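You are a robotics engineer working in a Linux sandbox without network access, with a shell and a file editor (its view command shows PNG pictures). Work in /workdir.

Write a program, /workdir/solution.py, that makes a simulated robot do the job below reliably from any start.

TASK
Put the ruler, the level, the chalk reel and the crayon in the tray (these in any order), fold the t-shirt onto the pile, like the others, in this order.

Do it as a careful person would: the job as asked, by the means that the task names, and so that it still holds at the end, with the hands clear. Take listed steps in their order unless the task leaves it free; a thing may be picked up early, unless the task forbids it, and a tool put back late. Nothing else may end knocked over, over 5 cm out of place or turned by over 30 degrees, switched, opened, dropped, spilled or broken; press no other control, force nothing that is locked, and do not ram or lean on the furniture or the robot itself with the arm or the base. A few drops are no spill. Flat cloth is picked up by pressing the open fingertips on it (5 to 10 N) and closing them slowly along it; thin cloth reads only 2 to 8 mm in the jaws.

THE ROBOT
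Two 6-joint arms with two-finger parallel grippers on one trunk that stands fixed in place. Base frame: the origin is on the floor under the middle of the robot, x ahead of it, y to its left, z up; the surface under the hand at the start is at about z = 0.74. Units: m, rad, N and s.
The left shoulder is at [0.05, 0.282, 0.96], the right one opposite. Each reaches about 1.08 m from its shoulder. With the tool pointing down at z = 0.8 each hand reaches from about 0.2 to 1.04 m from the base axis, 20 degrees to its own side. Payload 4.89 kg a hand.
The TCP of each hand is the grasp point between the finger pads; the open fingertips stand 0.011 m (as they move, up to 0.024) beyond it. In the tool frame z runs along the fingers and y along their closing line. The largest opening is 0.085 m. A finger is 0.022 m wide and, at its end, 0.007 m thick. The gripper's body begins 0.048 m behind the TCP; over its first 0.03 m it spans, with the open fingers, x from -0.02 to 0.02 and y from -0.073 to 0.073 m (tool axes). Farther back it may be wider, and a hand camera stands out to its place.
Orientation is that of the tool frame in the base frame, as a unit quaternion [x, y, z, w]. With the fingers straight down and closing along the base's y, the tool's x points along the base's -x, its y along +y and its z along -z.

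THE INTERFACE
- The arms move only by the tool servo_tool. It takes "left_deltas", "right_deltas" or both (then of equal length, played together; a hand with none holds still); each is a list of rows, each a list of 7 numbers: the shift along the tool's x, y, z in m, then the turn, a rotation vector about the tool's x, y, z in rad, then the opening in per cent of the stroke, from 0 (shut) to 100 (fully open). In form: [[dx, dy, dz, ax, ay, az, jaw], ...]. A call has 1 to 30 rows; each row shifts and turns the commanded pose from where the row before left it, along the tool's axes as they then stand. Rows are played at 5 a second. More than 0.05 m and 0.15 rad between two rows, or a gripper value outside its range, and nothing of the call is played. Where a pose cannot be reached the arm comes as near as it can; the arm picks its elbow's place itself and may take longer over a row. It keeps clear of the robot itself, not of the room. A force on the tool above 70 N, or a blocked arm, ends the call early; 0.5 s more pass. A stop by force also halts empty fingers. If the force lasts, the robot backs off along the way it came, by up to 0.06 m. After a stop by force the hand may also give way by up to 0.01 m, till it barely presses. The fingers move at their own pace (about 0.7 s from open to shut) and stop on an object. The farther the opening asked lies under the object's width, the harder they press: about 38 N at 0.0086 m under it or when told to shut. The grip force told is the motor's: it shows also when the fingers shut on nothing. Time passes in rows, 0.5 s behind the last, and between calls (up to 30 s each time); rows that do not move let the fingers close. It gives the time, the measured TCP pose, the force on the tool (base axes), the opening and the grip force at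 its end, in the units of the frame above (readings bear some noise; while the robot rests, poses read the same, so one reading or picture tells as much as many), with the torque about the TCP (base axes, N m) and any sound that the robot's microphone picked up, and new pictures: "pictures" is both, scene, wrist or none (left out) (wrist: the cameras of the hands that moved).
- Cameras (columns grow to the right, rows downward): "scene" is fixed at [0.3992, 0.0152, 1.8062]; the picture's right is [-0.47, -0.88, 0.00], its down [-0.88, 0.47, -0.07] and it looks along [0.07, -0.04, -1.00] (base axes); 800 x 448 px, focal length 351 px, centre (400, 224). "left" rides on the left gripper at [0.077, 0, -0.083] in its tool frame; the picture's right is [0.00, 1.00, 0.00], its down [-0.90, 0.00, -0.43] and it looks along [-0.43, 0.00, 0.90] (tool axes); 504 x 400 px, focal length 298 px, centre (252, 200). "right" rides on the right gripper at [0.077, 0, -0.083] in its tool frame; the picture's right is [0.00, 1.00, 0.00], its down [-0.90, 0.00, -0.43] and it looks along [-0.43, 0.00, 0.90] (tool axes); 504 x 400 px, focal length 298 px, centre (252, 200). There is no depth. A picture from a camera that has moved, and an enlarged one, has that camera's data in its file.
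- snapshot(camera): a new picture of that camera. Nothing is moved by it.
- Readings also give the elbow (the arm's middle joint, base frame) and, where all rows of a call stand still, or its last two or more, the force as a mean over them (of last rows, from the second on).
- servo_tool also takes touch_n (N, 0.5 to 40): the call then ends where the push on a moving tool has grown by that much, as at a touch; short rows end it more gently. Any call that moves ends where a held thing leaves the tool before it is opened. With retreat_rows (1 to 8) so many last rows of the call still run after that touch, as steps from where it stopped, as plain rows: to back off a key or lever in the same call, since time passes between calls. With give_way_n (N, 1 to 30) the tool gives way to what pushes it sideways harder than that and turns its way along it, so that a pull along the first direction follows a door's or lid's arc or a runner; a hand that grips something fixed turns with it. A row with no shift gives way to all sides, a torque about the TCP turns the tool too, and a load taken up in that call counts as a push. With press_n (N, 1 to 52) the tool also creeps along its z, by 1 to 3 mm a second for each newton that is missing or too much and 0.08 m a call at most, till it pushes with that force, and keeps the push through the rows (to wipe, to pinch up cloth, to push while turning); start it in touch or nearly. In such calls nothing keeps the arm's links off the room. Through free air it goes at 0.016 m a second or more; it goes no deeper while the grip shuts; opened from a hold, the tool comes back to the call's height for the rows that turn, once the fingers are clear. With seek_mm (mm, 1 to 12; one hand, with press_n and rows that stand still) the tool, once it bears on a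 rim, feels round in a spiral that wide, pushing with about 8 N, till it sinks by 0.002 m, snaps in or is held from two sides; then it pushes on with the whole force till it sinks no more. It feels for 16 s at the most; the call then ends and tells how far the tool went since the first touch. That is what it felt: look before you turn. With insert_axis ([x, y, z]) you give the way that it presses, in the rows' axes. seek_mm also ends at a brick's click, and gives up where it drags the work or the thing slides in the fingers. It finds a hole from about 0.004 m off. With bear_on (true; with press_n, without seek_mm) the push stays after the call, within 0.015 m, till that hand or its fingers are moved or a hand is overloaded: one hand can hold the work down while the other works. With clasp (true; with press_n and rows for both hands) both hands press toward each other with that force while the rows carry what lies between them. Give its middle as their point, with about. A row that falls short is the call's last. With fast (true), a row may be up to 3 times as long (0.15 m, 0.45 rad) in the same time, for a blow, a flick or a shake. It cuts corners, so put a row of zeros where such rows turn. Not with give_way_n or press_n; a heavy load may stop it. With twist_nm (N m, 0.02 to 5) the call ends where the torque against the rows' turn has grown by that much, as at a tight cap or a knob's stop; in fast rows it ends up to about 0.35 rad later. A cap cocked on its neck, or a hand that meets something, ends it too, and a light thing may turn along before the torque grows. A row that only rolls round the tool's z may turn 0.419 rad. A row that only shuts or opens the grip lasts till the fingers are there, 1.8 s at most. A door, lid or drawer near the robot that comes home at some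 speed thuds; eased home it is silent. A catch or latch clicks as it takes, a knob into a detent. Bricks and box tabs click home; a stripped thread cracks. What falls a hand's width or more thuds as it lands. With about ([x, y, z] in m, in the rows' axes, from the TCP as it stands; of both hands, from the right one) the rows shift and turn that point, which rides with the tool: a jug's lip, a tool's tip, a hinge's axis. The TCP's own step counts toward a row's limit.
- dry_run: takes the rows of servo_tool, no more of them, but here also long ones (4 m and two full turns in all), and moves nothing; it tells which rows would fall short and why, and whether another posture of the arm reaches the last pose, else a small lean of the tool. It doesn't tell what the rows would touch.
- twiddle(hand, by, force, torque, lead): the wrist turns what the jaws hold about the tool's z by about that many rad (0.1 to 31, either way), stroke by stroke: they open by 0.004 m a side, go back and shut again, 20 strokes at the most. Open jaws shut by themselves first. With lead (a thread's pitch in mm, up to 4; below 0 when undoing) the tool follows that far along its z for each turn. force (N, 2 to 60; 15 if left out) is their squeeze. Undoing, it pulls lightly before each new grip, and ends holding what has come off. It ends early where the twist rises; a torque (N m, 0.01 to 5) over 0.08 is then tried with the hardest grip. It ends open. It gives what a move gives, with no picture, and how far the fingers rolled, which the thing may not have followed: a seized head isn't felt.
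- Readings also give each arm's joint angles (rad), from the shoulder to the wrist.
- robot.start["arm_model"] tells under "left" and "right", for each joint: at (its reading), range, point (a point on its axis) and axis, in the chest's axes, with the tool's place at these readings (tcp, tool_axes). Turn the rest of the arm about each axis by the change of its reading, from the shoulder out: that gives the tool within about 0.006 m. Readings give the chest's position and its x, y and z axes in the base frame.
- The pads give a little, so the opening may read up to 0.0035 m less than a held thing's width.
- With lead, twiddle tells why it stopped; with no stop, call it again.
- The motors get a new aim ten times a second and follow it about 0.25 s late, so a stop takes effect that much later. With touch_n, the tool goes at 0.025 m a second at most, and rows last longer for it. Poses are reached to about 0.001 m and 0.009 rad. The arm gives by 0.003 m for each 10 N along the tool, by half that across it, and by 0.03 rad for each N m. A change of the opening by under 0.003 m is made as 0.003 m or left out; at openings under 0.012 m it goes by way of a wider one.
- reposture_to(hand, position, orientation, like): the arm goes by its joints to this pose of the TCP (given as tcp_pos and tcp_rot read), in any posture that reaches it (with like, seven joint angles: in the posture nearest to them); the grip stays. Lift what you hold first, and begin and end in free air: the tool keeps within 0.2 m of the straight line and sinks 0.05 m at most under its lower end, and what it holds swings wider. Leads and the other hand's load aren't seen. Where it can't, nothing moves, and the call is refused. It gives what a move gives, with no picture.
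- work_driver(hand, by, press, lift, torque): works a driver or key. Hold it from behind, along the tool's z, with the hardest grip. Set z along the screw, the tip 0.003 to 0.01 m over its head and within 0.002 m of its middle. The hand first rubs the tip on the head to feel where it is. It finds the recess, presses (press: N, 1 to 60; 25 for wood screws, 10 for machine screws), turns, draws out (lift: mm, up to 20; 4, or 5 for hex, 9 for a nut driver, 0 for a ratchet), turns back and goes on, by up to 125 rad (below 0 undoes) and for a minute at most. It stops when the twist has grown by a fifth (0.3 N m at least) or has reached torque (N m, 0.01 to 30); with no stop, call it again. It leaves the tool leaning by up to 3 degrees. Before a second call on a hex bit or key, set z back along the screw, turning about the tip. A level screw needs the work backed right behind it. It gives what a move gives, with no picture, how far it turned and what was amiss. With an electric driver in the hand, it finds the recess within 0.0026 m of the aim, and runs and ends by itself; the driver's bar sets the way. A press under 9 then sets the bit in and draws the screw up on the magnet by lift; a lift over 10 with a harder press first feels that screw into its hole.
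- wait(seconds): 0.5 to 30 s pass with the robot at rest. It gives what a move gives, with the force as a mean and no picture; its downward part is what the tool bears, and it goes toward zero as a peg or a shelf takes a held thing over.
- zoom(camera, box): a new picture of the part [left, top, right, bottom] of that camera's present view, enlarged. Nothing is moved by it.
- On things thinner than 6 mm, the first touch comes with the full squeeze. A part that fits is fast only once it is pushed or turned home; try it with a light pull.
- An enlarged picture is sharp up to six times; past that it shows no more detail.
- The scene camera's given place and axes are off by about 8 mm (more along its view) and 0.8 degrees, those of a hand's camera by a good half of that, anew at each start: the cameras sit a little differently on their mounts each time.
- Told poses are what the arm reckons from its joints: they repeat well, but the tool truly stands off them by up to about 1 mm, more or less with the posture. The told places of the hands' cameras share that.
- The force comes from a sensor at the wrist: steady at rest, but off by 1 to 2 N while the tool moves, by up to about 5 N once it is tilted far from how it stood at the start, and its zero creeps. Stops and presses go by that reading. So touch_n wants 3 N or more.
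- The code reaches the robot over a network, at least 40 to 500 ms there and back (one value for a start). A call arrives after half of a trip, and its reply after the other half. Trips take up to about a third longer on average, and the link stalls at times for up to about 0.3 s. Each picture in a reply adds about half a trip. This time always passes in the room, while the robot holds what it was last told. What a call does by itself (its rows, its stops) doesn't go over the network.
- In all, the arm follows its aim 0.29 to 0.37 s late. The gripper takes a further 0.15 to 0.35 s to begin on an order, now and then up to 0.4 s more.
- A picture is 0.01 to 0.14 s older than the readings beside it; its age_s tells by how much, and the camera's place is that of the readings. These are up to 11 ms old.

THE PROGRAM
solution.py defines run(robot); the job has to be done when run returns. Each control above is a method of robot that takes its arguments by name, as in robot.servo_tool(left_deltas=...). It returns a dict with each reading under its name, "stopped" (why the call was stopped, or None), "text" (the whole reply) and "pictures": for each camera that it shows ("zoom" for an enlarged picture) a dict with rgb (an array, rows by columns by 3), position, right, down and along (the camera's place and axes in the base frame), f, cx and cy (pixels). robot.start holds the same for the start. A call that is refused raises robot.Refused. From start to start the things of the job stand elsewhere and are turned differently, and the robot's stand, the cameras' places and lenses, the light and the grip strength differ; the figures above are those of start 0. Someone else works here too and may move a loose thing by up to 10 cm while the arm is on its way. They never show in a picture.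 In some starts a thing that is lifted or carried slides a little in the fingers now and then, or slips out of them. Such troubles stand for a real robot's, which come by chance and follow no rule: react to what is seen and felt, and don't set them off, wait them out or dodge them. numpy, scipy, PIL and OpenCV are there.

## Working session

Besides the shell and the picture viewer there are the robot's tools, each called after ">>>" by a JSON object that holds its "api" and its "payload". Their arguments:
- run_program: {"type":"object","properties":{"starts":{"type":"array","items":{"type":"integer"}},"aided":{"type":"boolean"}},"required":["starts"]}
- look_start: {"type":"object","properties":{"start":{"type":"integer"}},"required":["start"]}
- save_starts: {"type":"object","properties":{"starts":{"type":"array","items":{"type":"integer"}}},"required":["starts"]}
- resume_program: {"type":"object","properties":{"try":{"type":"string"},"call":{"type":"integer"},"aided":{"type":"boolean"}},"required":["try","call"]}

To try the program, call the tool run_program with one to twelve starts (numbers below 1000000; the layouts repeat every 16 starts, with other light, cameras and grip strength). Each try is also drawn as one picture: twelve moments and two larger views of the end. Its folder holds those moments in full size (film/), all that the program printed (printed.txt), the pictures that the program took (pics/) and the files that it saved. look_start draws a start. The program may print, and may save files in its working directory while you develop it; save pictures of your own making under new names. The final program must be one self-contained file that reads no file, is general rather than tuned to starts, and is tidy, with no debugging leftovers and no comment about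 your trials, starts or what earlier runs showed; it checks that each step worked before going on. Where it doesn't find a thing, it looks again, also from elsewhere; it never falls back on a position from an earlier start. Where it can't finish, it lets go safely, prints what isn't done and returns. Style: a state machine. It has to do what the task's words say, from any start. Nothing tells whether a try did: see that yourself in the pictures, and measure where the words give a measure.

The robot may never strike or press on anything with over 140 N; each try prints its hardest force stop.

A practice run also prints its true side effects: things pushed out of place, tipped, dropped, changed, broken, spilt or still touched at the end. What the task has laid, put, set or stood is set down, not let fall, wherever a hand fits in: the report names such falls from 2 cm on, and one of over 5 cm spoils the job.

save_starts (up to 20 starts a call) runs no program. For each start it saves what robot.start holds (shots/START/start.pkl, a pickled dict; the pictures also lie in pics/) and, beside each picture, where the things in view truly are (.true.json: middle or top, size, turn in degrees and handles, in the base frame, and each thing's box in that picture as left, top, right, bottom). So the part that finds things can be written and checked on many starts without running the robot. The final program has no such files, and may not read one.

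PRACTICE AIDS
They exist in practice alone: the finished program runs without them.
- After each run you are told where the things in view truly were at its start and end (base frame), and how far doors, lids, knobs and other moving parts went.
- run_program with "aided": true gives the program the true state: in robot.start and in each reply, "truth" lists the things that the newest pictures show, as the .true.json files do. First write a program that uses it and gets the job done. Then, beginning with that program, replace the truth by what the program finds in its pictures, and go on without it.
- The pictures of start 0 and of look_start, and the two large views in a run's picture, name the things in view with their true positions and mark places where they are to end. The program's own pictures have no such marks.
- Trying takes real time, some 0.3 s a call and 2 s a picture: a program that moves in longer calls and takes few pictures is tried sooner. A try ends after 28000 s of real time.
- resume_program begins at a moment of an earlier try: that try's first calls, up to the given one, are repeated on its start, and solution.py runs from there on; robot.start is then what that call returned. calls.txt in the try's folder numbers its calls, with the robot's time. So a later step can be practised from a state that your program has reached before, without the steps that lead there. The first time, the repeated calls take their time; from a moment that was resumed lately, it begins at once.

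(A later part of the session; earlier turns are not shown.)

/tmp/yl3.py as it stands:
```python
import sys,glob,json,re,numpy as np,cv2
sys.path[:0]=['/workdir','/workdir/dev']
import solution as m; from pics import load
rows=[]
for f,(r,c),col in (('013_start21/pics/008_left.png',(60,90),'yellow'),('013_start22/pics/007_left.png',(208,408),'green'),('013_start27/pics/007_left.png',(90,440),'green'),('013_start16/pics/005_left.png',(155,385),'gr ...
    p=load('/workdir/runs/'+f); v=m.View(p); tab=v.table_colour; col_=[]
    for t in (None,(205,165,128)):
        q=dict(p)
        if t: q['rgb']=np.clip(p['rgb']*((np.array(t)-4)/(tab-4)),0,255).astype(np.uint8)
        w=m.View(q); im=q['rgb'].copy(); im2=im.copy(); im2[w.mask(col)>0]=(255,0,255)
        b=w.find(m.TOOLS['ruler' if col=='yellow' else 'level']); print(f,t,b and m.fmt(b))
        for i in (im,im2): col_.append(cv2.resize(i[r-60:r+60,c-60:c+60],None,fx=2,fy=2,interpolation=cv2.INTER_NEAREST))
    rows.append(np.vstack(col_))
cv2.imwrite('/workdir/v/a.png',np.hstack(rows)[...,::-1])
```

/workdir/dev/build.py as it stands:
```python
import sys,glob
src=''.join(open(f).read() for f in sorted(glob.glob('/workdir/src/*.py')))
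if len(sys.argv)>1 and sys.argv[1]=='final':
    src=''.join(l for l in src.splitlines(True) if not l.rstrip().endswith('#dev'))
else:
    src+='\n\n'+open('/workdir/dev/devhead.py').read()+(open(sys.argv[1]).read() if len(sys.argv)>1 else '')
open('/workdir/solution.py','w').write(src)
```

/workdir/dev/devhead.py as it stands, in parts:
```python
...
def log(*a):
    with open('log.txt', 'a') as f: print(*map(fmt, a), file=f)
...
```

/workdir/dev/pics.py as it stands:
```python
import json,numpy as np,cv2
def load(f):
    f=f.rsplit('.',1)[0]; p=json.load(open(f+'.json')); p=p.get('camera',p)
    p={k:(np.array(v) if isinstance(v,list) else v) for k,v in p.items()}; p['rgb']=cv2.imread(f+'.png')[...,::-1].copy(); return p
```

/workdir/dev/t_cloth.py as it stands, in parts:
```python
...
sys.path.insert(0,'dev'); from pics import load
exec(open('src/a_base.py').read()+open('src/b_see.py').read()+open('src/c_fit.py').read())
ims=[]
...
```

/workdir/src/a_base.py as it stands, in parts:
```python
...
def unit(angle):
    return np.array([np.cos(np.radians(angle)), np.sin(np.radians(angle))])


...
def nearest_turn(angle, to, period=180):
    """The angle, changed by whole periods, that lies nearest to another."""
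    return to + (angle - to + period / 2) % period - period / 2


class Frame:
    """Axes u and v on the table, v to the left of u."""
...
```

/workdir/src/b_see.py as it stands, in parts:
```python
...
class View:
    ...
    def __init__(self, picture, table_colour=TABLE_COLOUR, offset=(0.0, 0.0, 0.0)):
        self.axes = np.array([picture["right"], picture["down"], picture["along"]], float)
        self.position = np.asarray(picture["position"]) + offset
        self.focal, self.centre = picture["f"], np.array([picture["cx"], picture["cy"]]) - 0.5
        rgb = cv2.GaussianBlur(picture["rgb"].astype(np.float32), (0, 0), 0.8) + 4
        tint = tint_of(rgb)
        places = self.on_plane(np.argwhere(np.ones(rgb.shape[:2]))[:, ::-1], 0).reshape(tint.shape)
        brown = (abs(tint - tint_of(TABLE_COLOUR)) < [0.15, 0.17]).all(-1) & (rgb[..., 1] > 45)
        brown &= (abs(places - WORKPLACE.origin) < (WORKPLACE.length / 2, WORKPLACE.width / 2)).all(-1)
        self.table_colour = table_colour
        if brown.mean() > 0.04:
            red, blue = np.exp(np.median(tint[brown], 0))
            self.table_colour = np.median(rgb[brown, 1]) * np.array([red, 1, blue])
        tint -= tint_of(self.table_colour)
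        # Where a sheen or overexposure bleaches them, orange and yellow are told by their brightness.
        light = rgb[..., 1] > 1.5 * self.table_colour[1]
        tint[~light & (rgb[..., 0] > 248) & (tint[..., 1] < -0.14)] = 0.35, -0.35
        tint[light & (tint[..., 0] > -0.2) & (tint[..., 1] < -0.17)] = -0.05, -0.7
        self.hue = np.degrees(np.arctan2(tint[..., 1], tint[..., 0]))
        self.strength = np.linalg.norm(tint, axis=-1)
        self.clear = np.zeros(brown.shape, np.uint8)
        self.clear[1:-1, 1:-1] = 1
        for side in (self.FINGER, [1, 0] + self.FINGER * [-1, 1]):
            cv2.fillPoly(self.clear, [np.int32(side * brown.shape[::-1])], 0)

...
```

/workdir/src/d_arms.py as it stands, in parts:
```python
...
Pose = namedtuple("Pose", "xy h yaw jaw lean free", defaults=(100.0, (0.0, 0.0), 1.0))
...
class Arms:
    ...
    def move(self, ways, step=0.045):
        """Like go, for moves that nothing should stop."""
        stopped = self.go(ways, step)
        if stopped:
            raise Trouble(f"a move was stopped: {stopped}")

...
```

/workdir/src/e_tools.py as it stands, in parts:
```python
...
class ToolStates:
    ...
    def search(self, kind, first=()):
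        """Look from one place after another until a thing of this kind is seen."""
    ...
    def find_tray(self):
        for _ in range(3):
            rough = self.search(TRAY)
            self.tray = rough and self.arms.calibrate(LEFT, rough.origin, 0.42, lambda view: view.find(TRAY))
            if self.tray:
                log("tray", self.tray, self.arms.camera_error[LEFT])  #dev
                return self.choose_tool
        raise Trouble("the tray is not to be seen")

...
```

View /workdir/v/a.png

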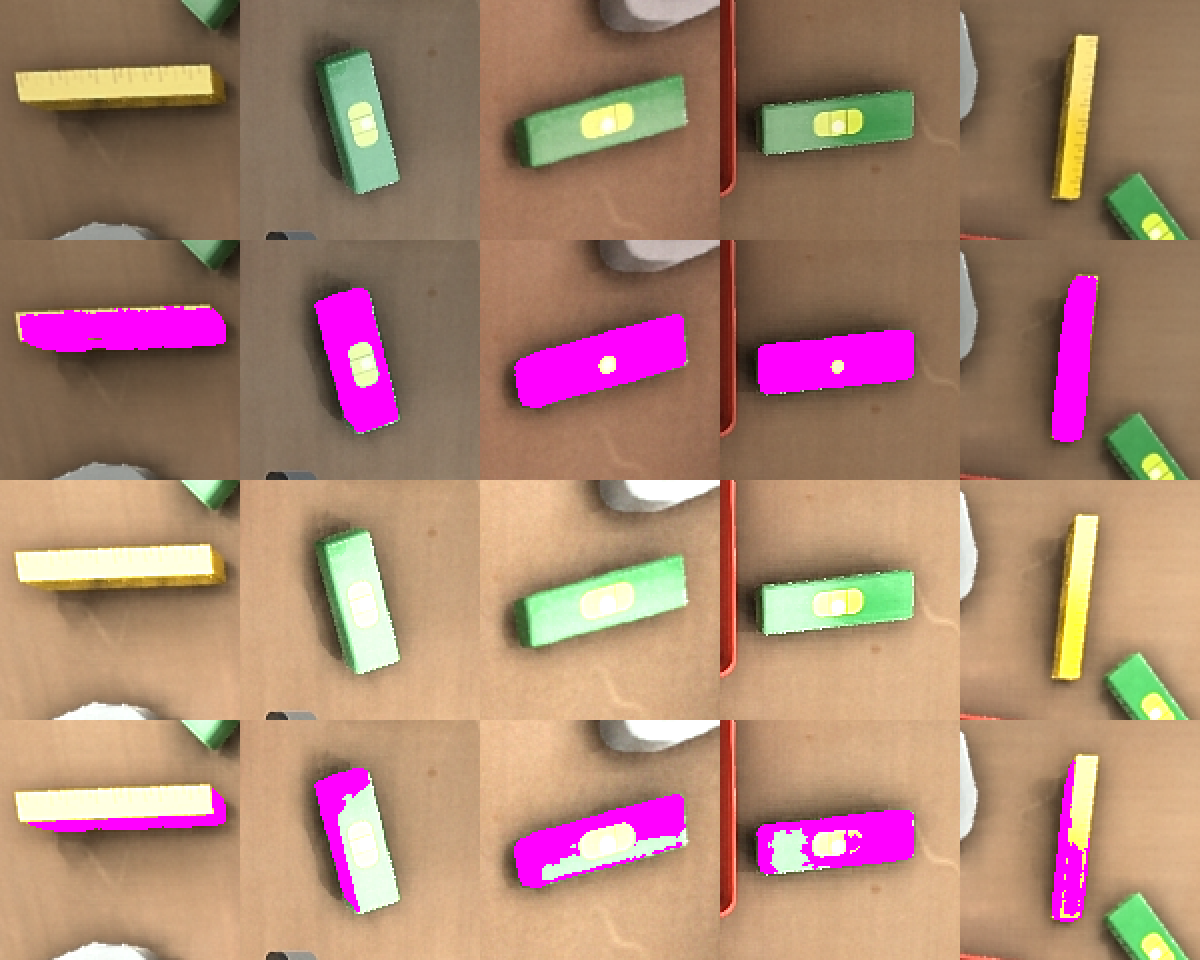

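```bash
cd /workdir && python3 - <<'EOF'
p='src/b_see.py'; s=open(p).read()
s=s.replace('''        tint[light & (tint[..., 0] > -0.2) & (tint[..., 1] < -0.17)] = -0.05, -0.7
''','''        bleached = (rgb[..., :2] > 252).all(-1) & (rgb[..., 2] < 222)
        tint[bleached | light & (tint[..., 0] > -0.2) & (tint[..., 1] < -0.17)] = -0.05, -0.7
''')
open(p,'w').write(s)
p='src/e_tools.py'; s=open(p).read()
s=s.replace('''        for _ in range(3):
            yaw = nearest_turn(box.yaw, -40)
            arms.move({LEFT: [Pose(box.origin + 0.02 * unit(yaw), 0.15, yaw)]})
''','''        aside = 0.05 * (self.tries[self.name] % 3 - 1)  # each try looks from another side
        for _ in range(3):
            yaw = nearest_turn(box.yaw, -40)
            arms.move({LEFT: [Pose(Frame(box.origin, yaw)(0.02, aside), 0.15, yaw)]})
''')
open(p,'w').write(s)
EOF
python3 dev/build.py; python3 /tmp/yl3.py
for d in runs/011_* runs/012_* runs/013_*; do [ -f $d/log.txt ] || continue; echo "## $d"; awk '/== fold_in_half/{f=1} /== check_half/{f=0; getline; getline; getline} f' $d/log.txt | grep -o "o=[0-9.-]*" | paste -sd' ' | sed 's/o=//g' | cut -c1-260; grep "^half" $d/log.txt | head -1 | cut -c1-200; done
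```

```text
013_start21/pics/008_left.png None <0.355,0.302 -3.1d 0.128x0.024>
013_start21/pics/008_left.png (205, 165, 128) <0.364,0.294 3.2d 0.112x0.017>
013_start22/pics/007_left.png None None
013_start22/pics/007_left.png (205, 165, 128) None
013_start27/pics/007_left.png None <0.285,0.078 10.0d 0.109x0.035>
013_start27/pics/007_left.png (205, 165, 128) <0.286,0.074 15.1d 0.110x0.033>
013_start16/pics/005_left.png None <0.486,0.176 1.1d 0.105x0.035>
013_start16/pics/005_left.png (205, 165, 128) None
013_start21/pics/002_left.png None <0.362,0.307 -2.0d 0.124x0.026>
013_start21/pics/002_left.png (205, 165, 128) <0.363,0.307 -2.0d 0.122x0.026>
## runs/011_start0
0.0339 0.0336 0.0344 0.0336 0.0051 0.0045 0.0048 0.004 0.0051 0.0035 0.024 0.0237 0.024 0.0237 0.0851 0.0851 0.0512 0.0512 0.052 0.0515 0.008 0.0077 0.0072 0.0072 0.0072 0.0072 0.024 0.0243 0.024 0.0243 0.0848 0.0851 0.0848 0.0848 0.0848 0.0851 0.0424 0.0429 0
half <0.395,-0.337 3.0d> 1.0 [[-0.012, 0.348] [-0.006, 0.36] [0.002, 0.346] [0.006, 0.312]]
## runs/011_start1
0.0336 0.0345 0.0339 0.0348 0.0049 0.0055 0.0049 0.0052 0.0049 0.0052 0.0235 0.0241 0.0235 0.0241 0.0853 0.0853 0.0513 0.0513 0.0525 0.0519 0.0075 0.0081 0.0072 0.0067 0.0072 0.0067 0.0244 0.0241 0.0244 0.0241 0.0853 0.0847 0.0853 0.0853 0.0853 0.0847 0.0423 0
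half <0.347,-0.235 2.8d> 0.99 [[0.0, 0.342] [-0.002, 0.354] [0.0, 0.342] [0.002, 0.312]]
## runs/011_start11
0.0344 0.0344 0.0344 0.0344 0.0024 0.0048 0.0024 0.0044 0.0024 0.0044 0.0244 0.0236 0.0244 0.0236 0.0852 0.0852 0.0512 0.0512 0.0516 0.0516 0.0068 0.0048 0.0236 0.0236 0.0236 0.0236 0.0516 0.0508 0.052 0.0512 0.0068 0.0076 0.0068 0.0076 0.0068 0.0076 0.0236 0.
half <0.355,-0.378 2.9d> 1.02 [[-0.012, 0.354] [-0.004, 0.368] [0.002, 0.356] [0.006, 0.324]]
## runs/011_start12
0.0346 0.0346 0.0349 0.0346 0.0048 0.0045 0.0048 0.0045 0.0048 0.0038 0.0237 0.024 0.0237 0.024 0.0851 0.0851 0.0512 0.0512 0.0518 0.0515 0.0067 0.007 0.0064 0.007 0.0064 0.007 0.0237 0.024 0.0237 0.024 0.0848 0.0851 0.0848 0.0848 0.0848 0.0851 0.0422 0.0422 0
half <0.357,-0.231 2.8d> 0.99 [[-0.012, 0.346] [-0.006, 0.358] [0.002, 0.348] [0.006, 0.316]]
## runs/011_start13
0.034 0.0343 0.034 0.0347 0.004 0.005 0.004 0.0043 0.004 0.004 0.0241 0.0241 0.0241 0.0241 0.0851 0.0851 0.0512 0.0512 0.0571 0.0515 0.0073 0.0073 0.0073 0.0069 0.0073 0.0069 0.0241 0.0241 0.0241 0.0241 0.0851 0.0851 0.0851 0.0851 0.0851 0.0851 0.0419 0.0422 0
half <0.349,-0.339 1.6d> 1.03 [[0.004, 0.358] [-0.002, 0.37] [0.002, 0.358] [0.004, 0.326]]
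## runs/011_start4
0.0338 0.0338 0.0346 0.0346 0.0025 0.0029 0.0014 0.0029 0.0014 0.0029 0.0238 0.0238 0.0238 0.0241 0.085 0.0853 0.0511 0.0508 0.0508 0.0511 0.0068 0.0072 0.0061 0.0043 0.0065 0.0043 0.0245 0.0238 0.0245 0.0238 0.0853 0.0853 0.0853 0.0853 0.0853 0.0853 0.0428 0.
half <0.351,-0.234 3.0d> 0.99 [[-0.014, 0.346] [-0.006, 0.362] [0.0, 0.332] [0.004, 0.3]]
## runs/012_start0
0.0336 0.0344 0.0339 0.0344 0.004 0.0051 0.0019 0.0048 0.0019 0.0032 0.024 0.0243 0.024 0.0243 0.0851 0.0848 0.0851 0.0848 0.0848 0.0848 0.0851 0.0848 0.0512 0.0509 0.052 0.0512 0.0077 0.0056 0.0072 0.0051 0.0067 0.0051 0.0237 0.0243 0.024 0.0243 0.0851 0.0851
half <0.376,0.237 0.7d> 0.99 [[-0.021, 0.285] [-0.023, 0.321] [-0.027, 0.331] [-0.021, 0.321] [-0.019, 0.289]] [[-0.026, -0.314], [0.346, 0.244]]
## runs/012_start1
0.0336 0.0339 0.0339 0.0339 0.0052 0.0055 0.0052 0.0052 0.0052 0.0055 0.0244 0.0235 0.0244 0.0235 0.0853 0.0853 0.0853 0.0853 0.0853 0.0853 0.0853 0.0853 0.0513 0.0513 0.0525 0.0519 0.0075 0.0081 0.0064 0.0072 0.0061 0.0072 0.0241 0.0232 0.0241 0.0232 0.0853 0
half <0.334,0.242 0.7d> 1.01 [[-0.013, 0.299] [-0.013, 0.319] [-0.015, 0.329] [-0.015, 0.319] [-0.013, 0.295]] [[-0.014, -0.31], [0.344, 0.31]]
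## runs/012_start11
0.034 0.0344 0.034 0.0348 0.0 0.0048 0.0236 0.024 0.024 0.024 0.034 0.034 0.034 0.034 0.0052 0.0052 0.0048 0.0052 0.0048 0.0052 0.0236 0.024 0.024 0.024 0.0852 0.0852 0.0852 0.0852 0.0852 0.0852 0.0852 0.0852 0.0512 0.0512 0.0516 0.0516 0.006 0.0072 0.0048 0.0
half <0.326,0.195 0.1d> 1.01 [[-0.025, 0.287] [-0.027, 0.321] [-0.025, 0.333] [-0.019, 0.321] [-0.017, 0.291]] [[-0.026, -0.308], [0.348, 0.248]]
## runs/012_start12
0.0346 0.0346 0.0349 0.0346 0.0045 0.0048 0.0045 0.0038 0.0045 0.0035 0.0243 0.0237 0.0243 0.0237 0.0851 0.0851 0.0851 0.0851 0.0851 0.088
half <0.342,0.238 0.5d> 1.0 [[-0.023, 0.289] [-0.023, 0.319] [-0.027, 0.331] [-0.025, 0.317] [-0.025, 0.285]] [[-0.026, -0.306], [0.344, 0.304]]
## runs/012_start13
0.0337 0.034 0.034 0.0343 0.0036 0.0026 0.0033 0.0017 0.0036 0.0017 0.0238 0.0238 0.0238 0.0238 0.0848 0.0848 0.0848 0.0848 0.0848 0.0871
half <0.342,0.240 1.1d> 1.0 [[-0.013, 0.287] [-0.025, 0.321] [-0.031, 0.339] [-0.027, 0.321] [-0.023, 0.281]] [[-0.03, -0.276], [0.348, 0.262]]
## runs/012_start14
0.0341 0.0341 0.0341 0.0343 0.0048 0.0015 0.0231 0.0235 0.0235 0.0235 0.0343 0.0337 0.0337 0.0341 0.0044 0.0048 0.004 0.0048 0.0044 0.0053 0.0244 0.024 0.0244 0.024 0.0851 0.0851 0.0851 0.0851 0.0851 0.0851 0.0851 0.0851 0.0513 0.0513 0.0519 0.0519 0.0079 0.00
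half <0.330,0.193 0.5d> 1.0 [[-0.021, 0.291] [-0.023, 0.319] [-0.023, 0.331] [-0.021, 0.321] [-0.021, 0.291]] [[-0.024, -0.306], [0.346, 0.244]]
## runs/012_start15
0.0343 0.0341 0.0348 0.0341 0.0044 0.004
## runs/012_start2
0.034 0.034 0.034 0.034 0.0052 0.0032 0.0052 0.0032 0.0052 0.0032 0.0239 0.0245 0.0239 0.0245 0.0851 0.0848 0.0851 0.0848 0.0848 0.0848 0.0851 0.0848 0.0511 0.0508 0.0517 0.0517 0.0072 0.0068 0.0068 0.0056 0.0065 0.0052 0.0236 0.0232 0.0236 0.0232 0.0851 0.084
half <0.328,0.237 1.0d> 1.01 [[-0.011, 0.301] [-0.013, 0.323] [-0.015, 0.331] [-0.013, 0.317] [-0.013, 0.289]] [[-0.014, -0.308], [0.346, 0.244]]
## runs/012_start4
0.0338 0.0346 0.0346 0.0346 0.0043 0.0043 0.004 0.004 0.004 0.0043 0.0241 0.0245 0.0241 0.0245 0.0853 0.0853 0.0853 0.0853 0.0853 0.0853 0.0853 0.0853 0.0511 0.0511 0.0515 0.0508 0.0086 0.0079 0.0072 0.0076 0.0065 0.0076 0.0238 0.0238 0.0238 0.0238 0.085 0.085
half <0.340,0.244 2.1d> 1.0 [[-0.027, 0.283] [-0.027, 0.317] [-0.027, 0.329] [-0.019, 0.319] [-0.015, 0.291]] [[-0.027, -0.304], [0.344, 0.304]]
## runs/012_start7
0.0339 0.0336 0.0339 0.0336 0.0038 0.0038 0.0038 0.0038 0.0038 0.0045 0.024 0.024 0.024 0.0243 0.0848 0.0851 0.0848 0.0851 0.0851 0.0851 0.0848 0.0851 0.0509 0.0512 0.0515 0.0515 0.0077 0.0067 0.0067 0.0061 0.0064 0.0061 0.0237 0.024 0.0237 0.024 0.0851 0.0848
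half <0.328,0.238 0.7d> 0.99 [[-0.005, 0.299] [-0.009, 0.325] [-0.013, 0.333] [-0.015, 0.323] [-0.015, 0.301]] [[-0.014, -0.308], [0.35, 0.304]]
## runs/012_start8
0.0343 0.0343 0.0347 0.0343 0.0049 0.0046 0.0035 0.0035 0.0032 0.0038 0.0245 0.0241 0.0245 0.0241 0.0851 0.0851 0.0851 0.0851 0.0851 0.0851 0.0851 0.0851 0.0511 0.0511 0.0522 0.0508 0.0059 0.0077 0.0049 0.0066 0.0046 0.0066 0.0234 0.0241 0.0234 0.0241 0.0851 0
half <0.336,0.240 0.7d> 1.03 [[-0.019, 0.279] [-0.023, 0.313] [-0.023, 0.327] [-0.017, 0.315] [-0.017, 0.285]] [[-0.024, -0.304], [0.34, 0.3]]
## runs/012_start9
0.0336 0.0345 0.0339 0.0345 0.0015 0.0039 0.0237 0.024 0.0237 0.024 0.0345 0.0339 0.0348 0.0345 0.0048 0.0048 0.0045 0.0048 0.0048 0.0048 0.0237 0.0237 0.0237 0.0237 0.0852 0.0852 0.0852 0.0852 0.0852 0.0879
half <0.320,0.240 0.5d> 0.99 [[-0.005, 0.297] [-0.009, 0.317] [-0.011, 0.327] [-0.009, 0.317] [-0.007, 0.307]] [[-0.01, -0.304], [0.342, 0.242]]
## runs/013_start16
0.034 0.0337 0.034 0.034 0.0033 0.004 0.0026 0.002 0.0026 0.002 0.0026 0.002 0.0026 0.002 0.0238 0.0241 0.0238 0.0241
half <0.375,0.240 0.6d> 1.02 [[-0.015, 0.291] [-0.017, 0.323] [-0.015, 0.335] [-0.013, 0.325] [-0.013, 0.293]] [[-0.016, -0.304], [0.35, 0.246]]
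## runs/013_start18
0.0343 0.034 0.0343 0.0343 0.0048 0.0048 0.0044 0.0044 0.0044 0.0044 0.0044 0.0044 0.0044 0.0044 0.0235 0.0231 0.0235 0.0231
half <0.344,0.244 0.9d> 1.0 [[-0.023, 0.283] [-0.025, 0.319] [-0.029, 0.329] [-0.027, 0.317] [-0.027, 0.285]] [[-0.026, -0.312], [0.344, 0.244]]
## runs/013_start19
0.0336 0.034 0.034 0.034 0.0055 0.004 0.0051 0.0025 0.0051 0.0025 0.0051 0.0025 0.0051 0.0025 0.0243 0.0243 0.0243 0.0243
half <0.324,0.234 0.7d> 1.01 [[-0.007, 0.289] [-0.009, 0.321] [-0.013, 0.337] [-0.009, 0.325] [-0.009, 0.299]] [[-0.012, -0.286], [0.35, 0.306]]
## runs/013_start21
0.0343 0.034 0.0347 0.034 0.004 0.0043 0.004 0.004 0.0036 0.004 0.0033 0.004 0.0033 0.004 0.0241 0.0241 0.0241 0.0241
half <0.320,0.238 0.7d> 0.99 [[0.005, 0.325] [0.001, 0.331] [-0.001, 0.333] [0.001, 0.331] [0.003, 0.315]] [[0.0, -0.308], [0.344, 0.296]]
## runs/013_start22
0.0344 0.034 0.0344 0.034 0.004 0.0044 0.004 0.004 0.004 0.004 0.004 0.004 0.004 0.004 0.0239 0.0239 0.0239 0.0239
half <0.328,0.238 0.8d> 1.01 [[-0.013, 0.301] [-0.013, 0.323] [-0.015, 0.335] [-0.015, 0.323] [-0.013, 0.301]] [[-0.014, -0.308], [0.349, 0.309]]
## runs/013_start23
0.0343 0.0343 0.0348 0.0343 0.0032 0.0036 0.0029 0.0036 0.0029 0.0032 0.0029 0.0032 0.0029 0.0036 0.024 0.0236 0.024 0.0236
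half <0.326,0.242 0.2d> 1.05 [[-0.013, 0.301] [-0.013, 0.323] [-0.015, 0.333] [-0.013, 0.323] [-0.011, 0.301]] [[-0.014, -0.312], [0.348, 0.304]]
## runs/013_start24
0.0339 0.0343 0.0339 0.0343 0.0032 0.0003 0.0241 0.0234 0.0241 0.0234 0.0339 0.0336 0.0343 0.0339 0.0038 0.0024 0.0032 0.0 0.0032 0.0 0.0032 0.0 0.0231 0.0227 0.0231 0.0227 0.0851 0.0851 0.0851 0.0851 0.0851 0.0851 0.0851 0.0851 0.0851 0.0851
## runs/013_start26
0.0344 0.0344 0.0335 0.0344 0.004 0.004 0.004 0.0036 0.004 0.0036 0.004 0.0036 0.0036 0.0036 0.0236 0.0236 0.0236 0.0236
half <0.342,0.236 1.0d> 1.0 [[-0.025, 0.283] [-0.025, 0.321] [-0.029, 0.333] [-0.025, 0.321] [-0.023, 0.291]] [[-0.026, -0.306], [0.348, 0.308]]
## runs/013_start27

## runs/013_start29

## runs/013_start30
0.0344 0.0341 0.0344 0.0341 0.0037 0.0015 0.0236 0.0232 0.0236 0.0232 0.0344 0.0344 0.0347 0.0347 0.004 0.0047 0.004 0.0043 0.004 0.004 0.004 0.004 0.004 0.004 0.0239 0.0239 0.0239 0.0239
half <0.328,0.190 3.6d> 0.97 [[-0.013, 0.281] [-0.013, 0.313] [-0.013, 0.327] [-0.009, 0.315] [-0.007, 0.285]] [[-0.012, -0.304], [0.342, 0.242]]
## runs/013_start31
0.0343 0.0343 0.0348 0.0348 0.0036 0.0041 0.0031 0.0041 0.0031 0.0041 0.0031 0.0041 0.0036 0.0041 0.0235 0.024 0.0235 0.024
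half <0.332,0.232 0.5d> 1.0 [[-0.013, 0.289] [-0.015, 0.321] [-0.015, 0.331] [-0.011, 0.317] [-0.007, 0.281]] [[-0.014, -0.302], [0.344, 0.242]]
```

```bash
cd /workdir && sed -n '/== fold_in_half/,$p' runs/013_start24/log.txt | cut -c1-330 | head -40
```

```text
== fold_in_half
   [57 249s t=156.2] n=16   l:[0.635, 0.005] h=0.004 ln=[0, 0] F=[0.7, 1.6, 1.0] o=0.0339 g=0.1 r:[0.66, -0.444] h=0.005 ln=[0, 0] F=[0.1, -0.4, 0.2] o=0.0343 g=0.0
   [58 282s t=158.0] n=5 {'press_n': 8}  l:[0.635, 0.005] h=0.002 ln=[0, 0] F=[0.0, 2.1, 7.7] o=0.0339 g=0.1 r:[0.66, -0.445] h=0.001 ln=[0, 0] F=[-0.6, -0.8, 7.6] o=0.0343 g=0.3
   [59 450s t=165.6] n=5 {'press_n': 8}  l:[0.636, 0.005] h=0.003 ln=[0, 0] F=[1.2, 0.4, 8.1] o=0.0032 g=10.3 r:[0.661, -0.446] h=0.002 ln=[1, 0] F=[-0.8, -0.2, 8.0] o=0.0003 g=0.1
   [60 483s t=167.3] n=1   l:[0.636, 0.005] h=0.003 ln=[0, 0] F=[0.4, 0.7, 2.1] o=0.0241 g=0.0 r:[0.66, -0.446] h=0.002 ln=[0, 0] F=[-0.6, 0.0, 3.6] o=0.0234 g=0.0
   [61 494s t=168.7] n=3   l:[0.636, 0.005] h=0.079 ln=[0, 0] F=[0.1, 1.2, 0.0] o=0.0241 g=0.0 r:[0.66, -0.445] h=0.080 ln=[0, 0] F=[-0.1, 0.3, -0.2] o=0.0234 g=0.1
   [62 501s t=170.1] n=3   l:[0.635, 0.006] h=0.005 ln=[0, 0] F=[0.0, 0.4, 1.0] o=0.0339 g=0.0 r:[0.659, -0.445] h=0.004 ln=[0, 0] F=[0.8, 0.1, 1.4] o=0.0336 g=0.2
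   [63 530s t=171.9] n=5 {'press_n': 10}  l:[0.636, 0.006] h=0.002 ln=[0, 0] F=[-2.2, 2.0, 9.9] o=0.0343 g=1.1 r:[0.659, -0.445] h=0.001 ln=[0, 0] F=[0.8, -0.5, 9.2] o=0.0339 g=1.0
   [64 718s t=179.8] n=5 {'press_n': 10}  l:[0.636, 0.005] h=0.003 ln=[0, 0] F=[-0.2, 0.4, 10.1] o=0.0038 g=8.5 r:[0.661, -0.446] h=0.002 ln=[0, 0] F=[3.6, 0.9, 10.4] o=0.0024 g=13.6
   [65 776s t=182.2] n=12  stopped in row 5 (right hand): the held thing left the tool; the commanded pose is now the measured one l:[0.638, 0.041] h=0.144 ln=[0, 0] F=[1.5, -4.8, -1.8] o=0.0032 g=5.5 r:[0.662, -0.416] h=0.143 ln=[0, 0] F=[0.1, 0.0, 0.3] o=0.0 g=32.8
   [66 798s t=183.6] n=3   l:[0.639, 0.043] h=0.060 ln=[0, 0] F=[1.2, -1.2, -0.4] o=0.0032 g=5.1 r:[0.662, -0.416] h=0.060 ln=[0, 0] F=[0.4, -0.3, 0.1] o=0.0 g=32.9
   [67 859s t=186.5] n=2 {'touch_n': 4} stopped in row 2 (left hand): the force on the tool changed by as much as was asked; the commanded pose now lies on the row's line, as far along as the tool got l:[0.639, 0.043] h=0.013 ln=[0, 0] F=[-0.2, -1.3, 2.3] o=0.0032 g=4.9 r:[0.661, -0.416] h=0.013 ln=[0, 0] F=[0.3, -0.2, 0.0] o=0.
   [68 890s t=187.9] n=1   l:[0.638, 0.044] h=0.013 ln=[0, 0] F=[0.7, 0.6, 0.4] o=0.0231 g=0.0 r:[0.661, -0.416] h=0.014 ln=[0, 0] F=[0.2, -0.3, 0.2] o=0.0227 g=0.1
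   [69 905s t=189.6] n=5   l:[0.638, 0.044] h=0.150 ln=[0, 0] F=[0.3, 0.9, -0.2] o=0.0231 g=0.0 r:[0.661, -0.416] h=0.149 ln=[0, 0] F=[-0.2, -0.1, -0.4] o=0.0227 g=0.0
== find_shirt
   [70 910s t=193.2] n=14   l:[0.451, 0.449] h=0.302 ln=[0, 0] F=[0.4, 0.3, 0.2] o=0.0851 g=0.0 r:[0.473, -0.3] h=0.479 ln=[-12, 0] F=[0.4, -0.6, 0.2] o=0.0851 g=0.1
   [71 915s t=195.6] n=7   l:[0.45, 0.45] h=0.300 ln=[0, 0] F=[0.3, 0.9, 0.5] o=0.0851 g=0.0 r:[0.751, -0.3] h=0.398 ln=[-13, 0] F=[0.0, 0.1, 0.7] o=0.0851 g=0.7
   [72 921s t=198.4] n=6   l:[0.45, 0.45] h=0.300 ln=[0, 0] F=[0.4, 1.4, 0.5] o=0.0851 g=0.1 r:[0.515, -0.185] h=0.428 ln=[-12, 0] F=[-0.5, 0.3, 0.8] o=0.0851 g=0.1
   [73 925s t=200.8] n=7   l:[0.45, 0.45] h=0.300 ln=[0, 0] F=[0.8, 0.2, 0.2] o=0.0851 g=0.1 r:[0.813, -0.214] h=0.429 ln=[6, 5] F=[0.6, 0.7, 0.2] o=0.0851 g=0.0
shirt <0.662,-0.205 -5.4d> True [[-0.282, -0.332], [0.306, 0.354]]
   [74 930s t=202.9] n=1   l:[0.45, 0.45] h=0.300 ln=[0, 0] F=[1.1, -0.2, 0.3] o=0.0851 g=0.1 r:[0.813, -0.214] h=0.429 ln=[7, 5] F=[0.2, 0.0, -0.1] o=0.0851 g=0.1
```

```bash
cd /workdir && python3 -c "
import json
for n in (0,1,5,9):
  seen=set()
  for c in ('scene','right'):
    d=json.load(open(f'/workdir/shots/{n}/pics/000_{c}.true.json'))
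    for t in d['things']:
      if t['name'] not in ('ruler','level','chalk reel','crayon','tray','blue t-shirt') and str(t.get('centre',t.get('top'))) not in seen: seen.add(str(t.get('centre',t.get('top')))); print(n,t)
  print([k for k in d])"; ls runs/013_start16; cat dev/packet.py; python3 dev/packet.py 013 -3
```

```text
['time_s', 'things']
['time_s', 'things']
['time_s', 'things']
['time_s', 'things']
calls.txt
film
film.png
log.txt
pics
printed.txt
solution.py
"""packet.py RUN [index] : rectified top views of the packet on the pile, in the frame of the pile that the program aimed at"""
import sys,glob,re; sys.path.insert(0,'/workdir/dev')
import numpy as np, cv2
from pics import load
from rect import project
def fr(s):
    m=re.match(r'<([-\d.]+),([-\d.]+) ([-\d.]+)d',s); return np.array([float(m[1]),float(m[2])]),float(m[3])
def rectf(p,o,yaw,z,res=0.001,hu=0.23,hv=0.2):
    us=np.arange(hu,-hu,-res); vs=np.arange(hv,-hv,-res); U,V=np.meshgrid(us,vs,indexing='ij'); c,s=np.cos(np.radians(yaw)),np.sin(np.radians(yaw))
    uv=project(p,np.stack([o[0]+c*U-s*V,o[1]+s*U+c*V,np.full_like(U,z)],-1)).astype(np.float32)-0.5
    im=cv2.remap(p['rgb'],uv[...,0],uv[...,1],cv2.INTER_CUBIC)
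    im=np.clip((im.astype(float)-30)*1.5,0,255).astype(np.uint8)
    for u in (-0.178,0.178): r=int((hu-u)/res); im[r,::4]=(255,255,0)
    for v in (-0.14,0,0.14): k=int((hv-v)/res); im[::4,k]=(255,255,0)
    return im
if __name__=='__main__':
    ims=[]
    for d in sorted(glob.glob(f'/workdir/runs/{sys.argv[1]}*')):
        L=open(d+'/log.txt').read().split('\n'); on=[i for i,l in enumerate(L) if l.startswith('on pile')]
        if not on: continue
        o,yaw=fr([l for l in L[:on[-1]] if l.startswith('pile now')][-1][9:])
        err=np.array(eval([l for l in L if l.startswith('pile <')][0].split('> ')[1]))
        f=sorted(glob.glob(d+'/pics/*_right.png'))[int(sys.argv[2]) if len(sys.argv)>2 else -1]; p=load(f)
        p['position']=p['position']-np.r_[err[1],-err[0],0]
        im=rectf(p,o,yaw,0.792); cv2.putText(im,d.split('_')[-1],(4,14),0,0.5,(255,255,255)); ims.append(im)
    while len(ims)%4: ims.append(0*ims[0])
    cv2.imwrite('/workdir/v/a.png',np.vstack([np.hstack(ims[i:i+4]) for i in range(0,len(ims),4)])[...,::-1])
```

View /workdir/v/a.png

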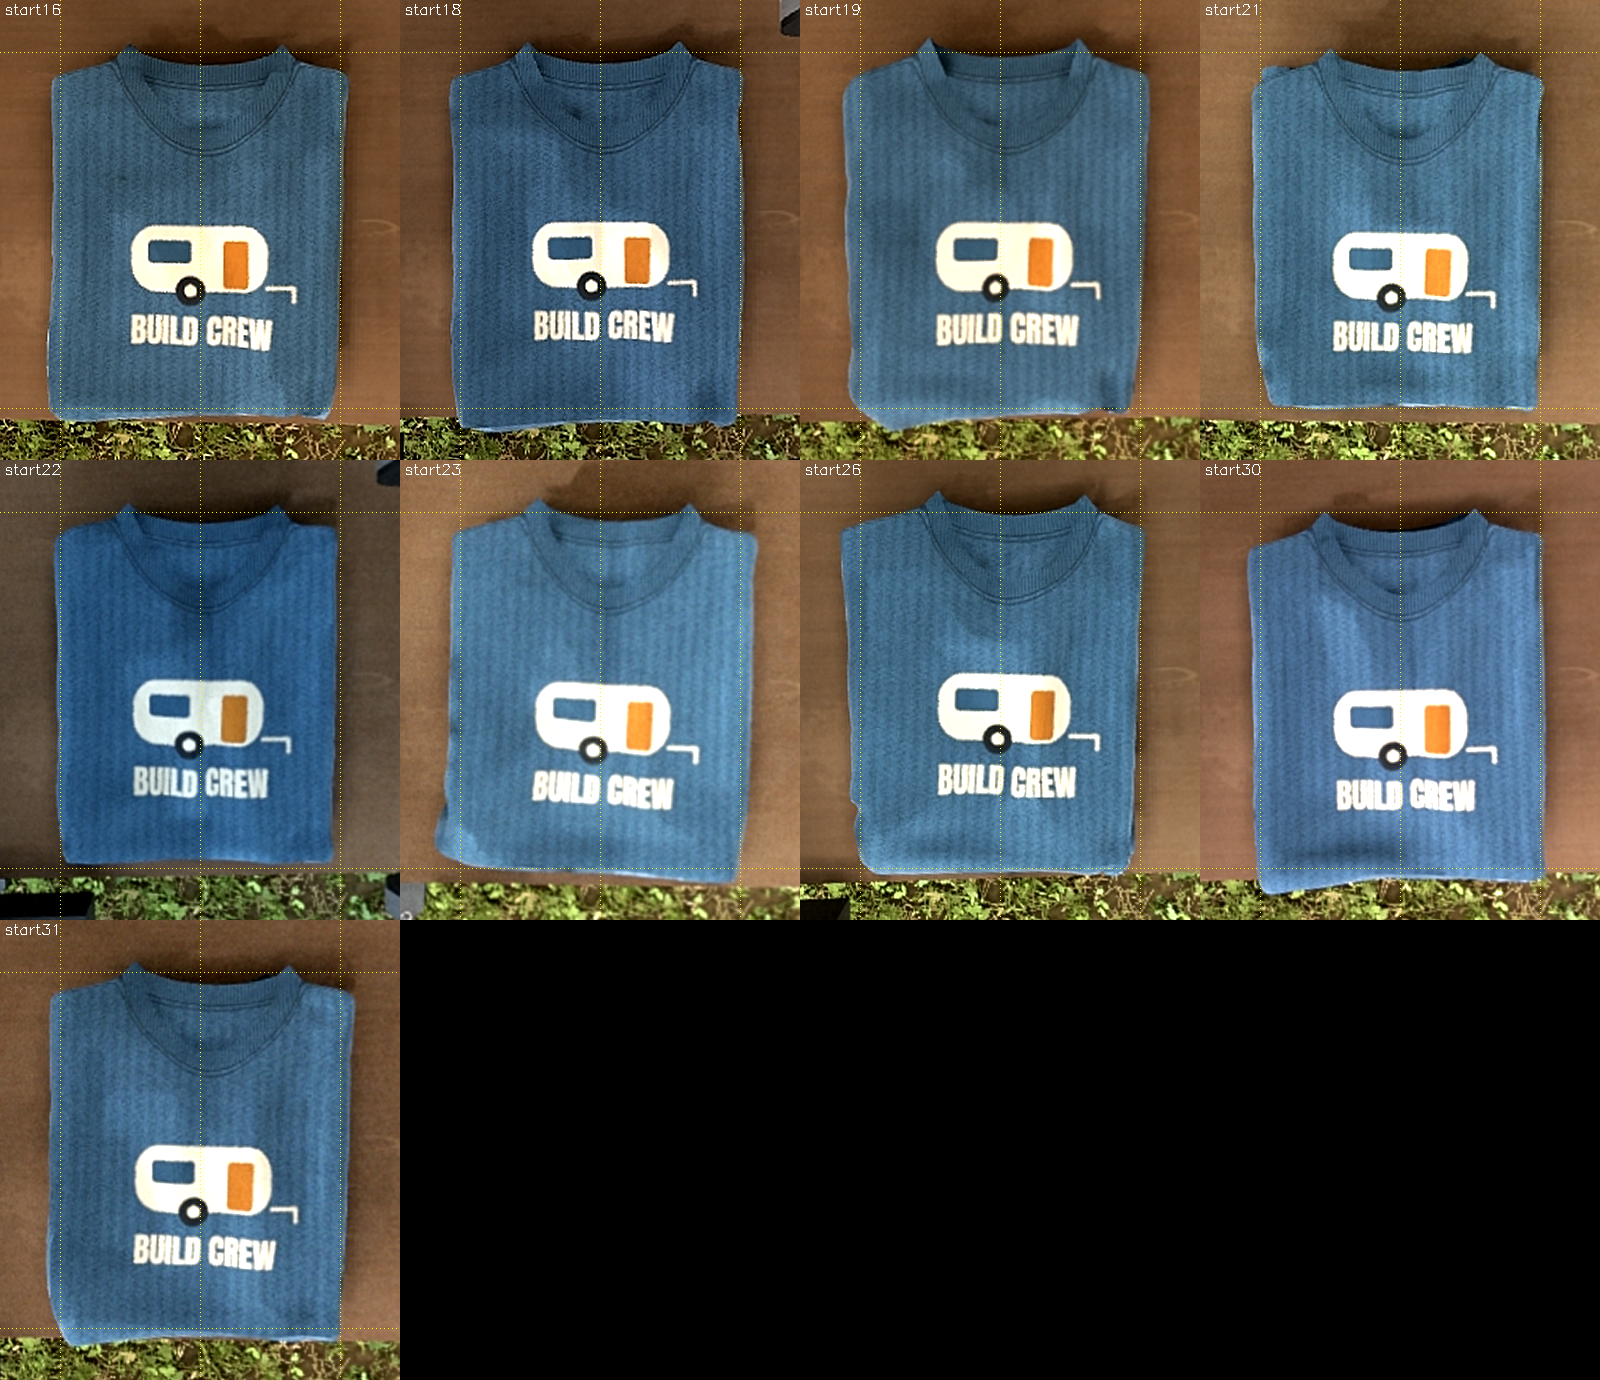

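```bash
cd /workdir && cat > dev/moved.py <<'EOF'
import sys,glob,json,re,numpy as np
for d in sorted(sum((glob.glob(f'/workdir/runs/{r}*') for r in sys.argv[1:]),[])):
    n=int(re.search(r'start(\d+)',d).group(1))%16; T={}
    for c in('scene','left','right'):
        for t in json.load(open(f'/workdir/shots/{n}/pics/000_{c}.true.json'))['things']:
            if 'centre' in t: T[t['name']]=t
    out=[]
    try: L=open(d+'/log.txt').read().split('\n')
    except: continue
    for k in ('chalk reel','level','ruler','crayon','tray'):
        ls=[l for l in L if l.startswith(k+' <')][:(2 if k=='tray' else 9)]
        out.append(k[:3]+':'+'/'.join(str(int(1000*np.linalg.norm(np.array(re.search(r'<([-\d.]+),([-\d.]+)',l).groups(),float)-T[k]['centre'][:2]))) for l in ls))
    print(d[-11:],*out)
EOF
python3 dev/moved.py 012 013
```

```text
/012_start0 cha:3 lev:1 rul:1 cra:1 tra:1/2
/012_start1 cha:4 lev:2 rul:5 cra:1 tra:1/1
012_start11 cha:4 lev:2 rul:2 cra:2 tra:1/1
012_start12 cha:6 lev:1 rul:1 cra:1 tra:1/2
012_start13 cha:3 lev:1 rul:0 cra:0 tra:1/1
012_start14 cha:2 lev:1 rul:0 cra:2 tra:1/1
012_start15 cha:4 lev:1 rul:1 cra:1 tra:1/0
/012_start2 cha:1 lev:0 rul:1 cra:1 tra:1/1
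/012_start4 cha:4 lev:2 rul:3 cra:2 tra:2/4
/012_start7 cha:2 lev:1 rul:1 cra:1 tra:0/0
/012_start8 cha:2 lev:1 rul:1 cra:1 tra:0/1
/012_start9 cha:6 lev:0 rul:2 cra:5 tra:2/3
013_start16 cha:3 lev:1 rul:0 cra:2 tra:2/2
013_start18 cha:2 lev:0 rul:1 cra:0 tra:1/1
013_start19 cha:2 lev:2 rul:1 cra:1 tra:2/3
013_start21 cha:4 lev:2 rul:3 cra:1 tra:2/2
013_start22 cha:2 lev:2 rul:0 cra:0 tra:1/2
013_start23 cha:5 lev:2 rul:3 cra:3 tra:1/2
013_start24 cha:4 lev:2 rul:1 cra:2 tra:1/1
013_start26 cha:4 lev:0 rul:2 cra:2 tra:1/2
013_start27 cha:5 lev:2 rul:2 cra:3 tra:2/2
013_start29 cha:5 lev:2 rul:1 cra: tra:2
013_start30 cha:4 lev:1 rul:1 cra:2 tra:2/2
013_start31 cha:5 lev:2 rul:2 cra:1 tra:0/1
```

```bash
cd /workdir && for d in runs/013_*; do echo "$d $(grep '^pile <' $d/log.txt | cut -c1-50)"; grep -h "^on pile" $d/log.txt; done
```

```text
runs/013_start16 pile <0.541,-0.764 0.6d 0.358x0.281> [0.0047, -0.0
on pile collar off [-0.001, -0.002] turn 0.0 fit 1.01 extent [[-0.194, -0.142], [0.178, 0.15]]
on pile collar off [-0.0012, -0.0087] turn -1.5 fit 1.0 extent [[-0.19, -0.144], [0.18, 0.152]]
runs/013_start18 pile <0.389,-0.763 0.9d 0.356x0.280> [-0.0082, -0.
on pile collar off [0.006, -0.004] turn 0.0 fit 0.99 extent [[-0.204, -0.142], [0.182, 0.15]]
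on pile collar off [0.006, -0.004] turn 0.0 fit 0.99 extent [[-0.2, -0.142], [0.184, 0.148]]
runs/013_start19 pile <0.439,-0.715 0.7d 0.361x0.283> [0.0002, 0.00
on pile collar off [-0.0012, 0.0411] turn 1.0 fit 1.0 extent [[-0.194, -0.134], [0.184, 0.18]]
on pile collar off [0.0015, -0.008] turn 0.0 fit 1.01 extent [[-0.2, -0.148], [0.186, 0.156]]
on pile collar off [0.0015, -0.008] turn 0.0 fit 1.01 extent [[-0.196, -0.146], [0.186, 0.156]]
runs/013_start21 pile <0.441,-0.664 0.7d 0.356x0.279> [0.006, 0.002
on pile collar off [-0.004, -0.002] turn 0.0 fit 0.99 extent [[-0.178, -0.138], [0.174, 0.15]]
on pile collar off [-0.004, -0.004] turn 0.0 fit 0.98 extent [[-0.176, -0.14], [0.174, 0.146]]
runs/013_start22 pile <0.391,-0.664 0.8d 0.349x0.276> [-0.0015, 0.0
on pile collar off [0.0095, -0.0] turn 0.0 fit 1.01 extent [[-0.174, -0.134], [0.182, 0.144]]
on pile collar off [0.0074, -0.0052] turn -1.0 fit 1.0 extent [[-0.172, -0.134], [0.18, 0.144]]
runs/013_start23 pile <0.441,-0.614 0.2d 0.363x0.285> [-0.0009, -0.
on pile collar off [0.0017, -0.0176] turn -3.0 fit 1.04 extent [[-0.19, -0.15], [0.184, 0.16]]
on pile collar off [0.0016, -0.0192] turn -3.5 fit 1.04 extent [[-0.19, -0.152], [0.184, 0.162]]
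runs/013_start24 pile <0.490,-0.665 0.7d 0.357x0.280> [-0.0022, 0.0
runs/013_start26 pile <0.389,-0.715 1.0d 0.358x0.282> [-0.0071, 0.0
on pile collar off [0.003, -0.006] turn 0.0 fit 0.99 extent [[-0.208, -0.146], [0.184, 0.152]]
on pile collar off [0.0105, -0.0166] turn -2.0 fit 0.98 extent [[-0.184, -0.144], [0.192, 0.156]]
on pile collar off [0.0104, -0.0183] turn -2.5 fit 0.98 extent [[-0.182, -0.142], [0.192, 0.158]]
runs/013_start27 pile <0.389,-0.814 0.7d 0.353x0.277> [-0.0039, -0.
runs/013_start29 
runs/013_start30 pile <0.438,-0.814 1.1d 0.358x0.281> [0.0025, -0.0
on pile collar off [-0.003, -0.004] turn 0.0 fit 0.99 extent [[-0.204, -0.144], [0.174, 0.15]]
on pile collar off [-0.003, -0.004] turn 0.0 fit 0.99 extent [[-0.202, -0.142], [0.176, 0.15]]
runs/013_start31 pile <0.392,-0.764 0.5d 0.363x0.284> [0.0008, 0.00
on pile collar off [0.0005, -0.0092] turn -1.0 fit 1.01 extent [[-0.198, -0.148], [0.182, 0.154]]
on pile collar off [0.0002, -0.0159] turn -2.5 fit 1.01 extent [[-0.192, -0.152], [0.182, 0.152]]
```

```bash
cd /workdir && for d in runs/012_* runs/013_*; do echo "$d $(grep '^pile <' $d/log.txt | sed 's/.*d //') $(grep -m1 '^shirt <' $d/log.txt | sed 's/.*True//') $(awk '/== fold_in_half/{f=1} f' $d/log.txt | grep -o "o=[0-9.-]*" | sed -n 5,6p | paste -sd' ') $(grep -m1 '^half' $d/log.txt | sed 's/.*d> [0-9.]* //' | cut -d'[' -f5)"; done
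```

```text
runs/012_start0 0.355x0.278> [-0.0026, -0.0007] shirt <0.709,-0.322 2.7d> False [[-0.344, -0.364], [0.344, 0.366]] o=0.004 o=0.0051 -0.027, 0.331] 
runs/012_start1 0.352x0.277> [0.0048, -0.0011] shirt <0.618,-0.223 3.1d> False [[-0.342, -0.364], [0.344, 0.354]] o=0.0052 o=0.0055 -0.015, 0.329] 
runs/012_start11 0.361x0.283> [-0.0023, 0.0033] shirt <0.561,-0.367 2.5d> False [[-0.348, -0.37], [0.348, 0.375]] o=0.0 o=0.0048 -0.025, 0.333] 
runs/012_start12 0.358x0.280> [-0.0048, 0.0011] shirt <0.559,-0.219 3.1d> False [[-0.346, -0.37], [0.346, 0.368]] o=0.0045 o=0.0048 -0.027, 0.331] 
runs/012_start13 0.363x0.285> [0.0029, 0.0035] shirt <0.666,-0.319 2.7d> False [[-0.35, -0.37], [0.35, 0.378]] o=0.0036 o=0.0026 -0.031, 0.339] 
runs/012_start14 0.355x0.278> [-0.0016, -0.0047] shirt <0.612,-0.375 3.0d> False [[-0.344, -0.368], [0.344, 0.366]] o=0.0048 o=0.0015 -0.023, 0.331] 
runs/012_start15 0.357x0.281> [-0.0109, 0.004] shirt <0.550,-0.318 2.9d> False [[-0.346, -0.368], [0.346, 0.372]] o=0.0044 o=0.004 
runs/012_start2 0.355x0.279> [0.004, -0.0006] shirt <0.568,-0.322 3.3d> False [[-0.346, -0.37], [0.346, 0.368]] o=0.0052 o=0.0032 -0.015, 0.331] 
runs/012_start4 0.357x0.279> [0.0001, -0.0015] shirt <0.663,-0.221 3.2d> False [[-0.344, -0.369], [0.342, 0.356]] o=0.0043 o=0.0043 -0.027, 0.329] 
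runs/012_start7 0.354x0.278> [0.0054, 0.003] shirt <0.618,-0.169 3.2d> False [[-0.344, -0.368], [0.344, 0.348]] o=0.0038 o=0.0038 -0.013, 0.333] 
runs/012_start8 0.352x0.276> [-0.0016, 0.0022] shirt <0.659,-0.220 2.8d> False [[-0.34, -0.361], [0.34, 0.36]] o=0.0049 o=0.0046 -0.023, 0.327] 
runs/012_start9 0.356x0.280> [0.0106, -0.0006] shirt <0.575,-0.319 2.9d> False [[-0.346, -0.37], [0.348, 0.37]] o=0.0015 o=0.0039 -0.011, 0.327] 
runs/013_start16 0.358x0.281> [0.0047, -0.0027]  [[-0.346, -0.372], [0.348, 0.37]] o=0.0033 o=0.004 -0.015, 0.335] 
runs/013_start18 0.356x0.280> [-0.0082, -0.0047]  [[-0.346, -0.37], [0.346, 0.368]] o=0.0048 o=0.0048 -0.029, 0.329] 
runs/013_start19 0.361x0.283> [0.0002, 0.0035]  [[-0.348, -0.372], [0.348, 0.374]] o=0.0055 o=0.004 -0.013, 0.337] 
runs/013_start21 0.356x0.279> [0.006, 0.0025]  [[-0.346, -0.368], [0.346, 0.37]] o=0.004 o=0.0043 -0.001, 0.333] 
runs/013_start22 0.349x0.276> [-0.0015, 0.0039]  [[-0.342, -0.362], [0.342, 0.364]] o=0.004 o=0.0044 -0.015, 0.335] 
runs/013_start23 0.363x0.285> [-0.0009, -0.0018]  [[-0.35, -0.374], [0.35, 0.372]] o=0.0032 o=0.0036 -0.015, 0.333] 
runs/013_start24 0.357x0.280> [-0.0022, 0.0018]  [[-0.346, -0.37], [0.346, 0.368]] o=0.0032 o=0.0003 
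runs/013_start26 0.358x0.282> [-0.0071, 0.0062]  [[-0.346, -0.372], [0.346, 0.37]] o=0.004 o=0.004 -0.029, 0.333] 
runs/013_start27 0.353x0.277> [-0.0039, -0.0049]  [[-0.344, -0.364], [0.344, 0.366]]  
runs/013_start29    
runs/013_start30 0.358x0.281> [0.0025, -0.0053]  [[-0.346, -0.374], [0.348, 0.368]] o=0.0037 o=0.0015 -0.013, 0.327] 
runs/013_start31 0.363x0.284> [0.0008, 0.0064]  [[-0.348, -0.374], [0.35, 0.376]] o=0.0036 o=0.0041 -0.015, 0.331] 
```

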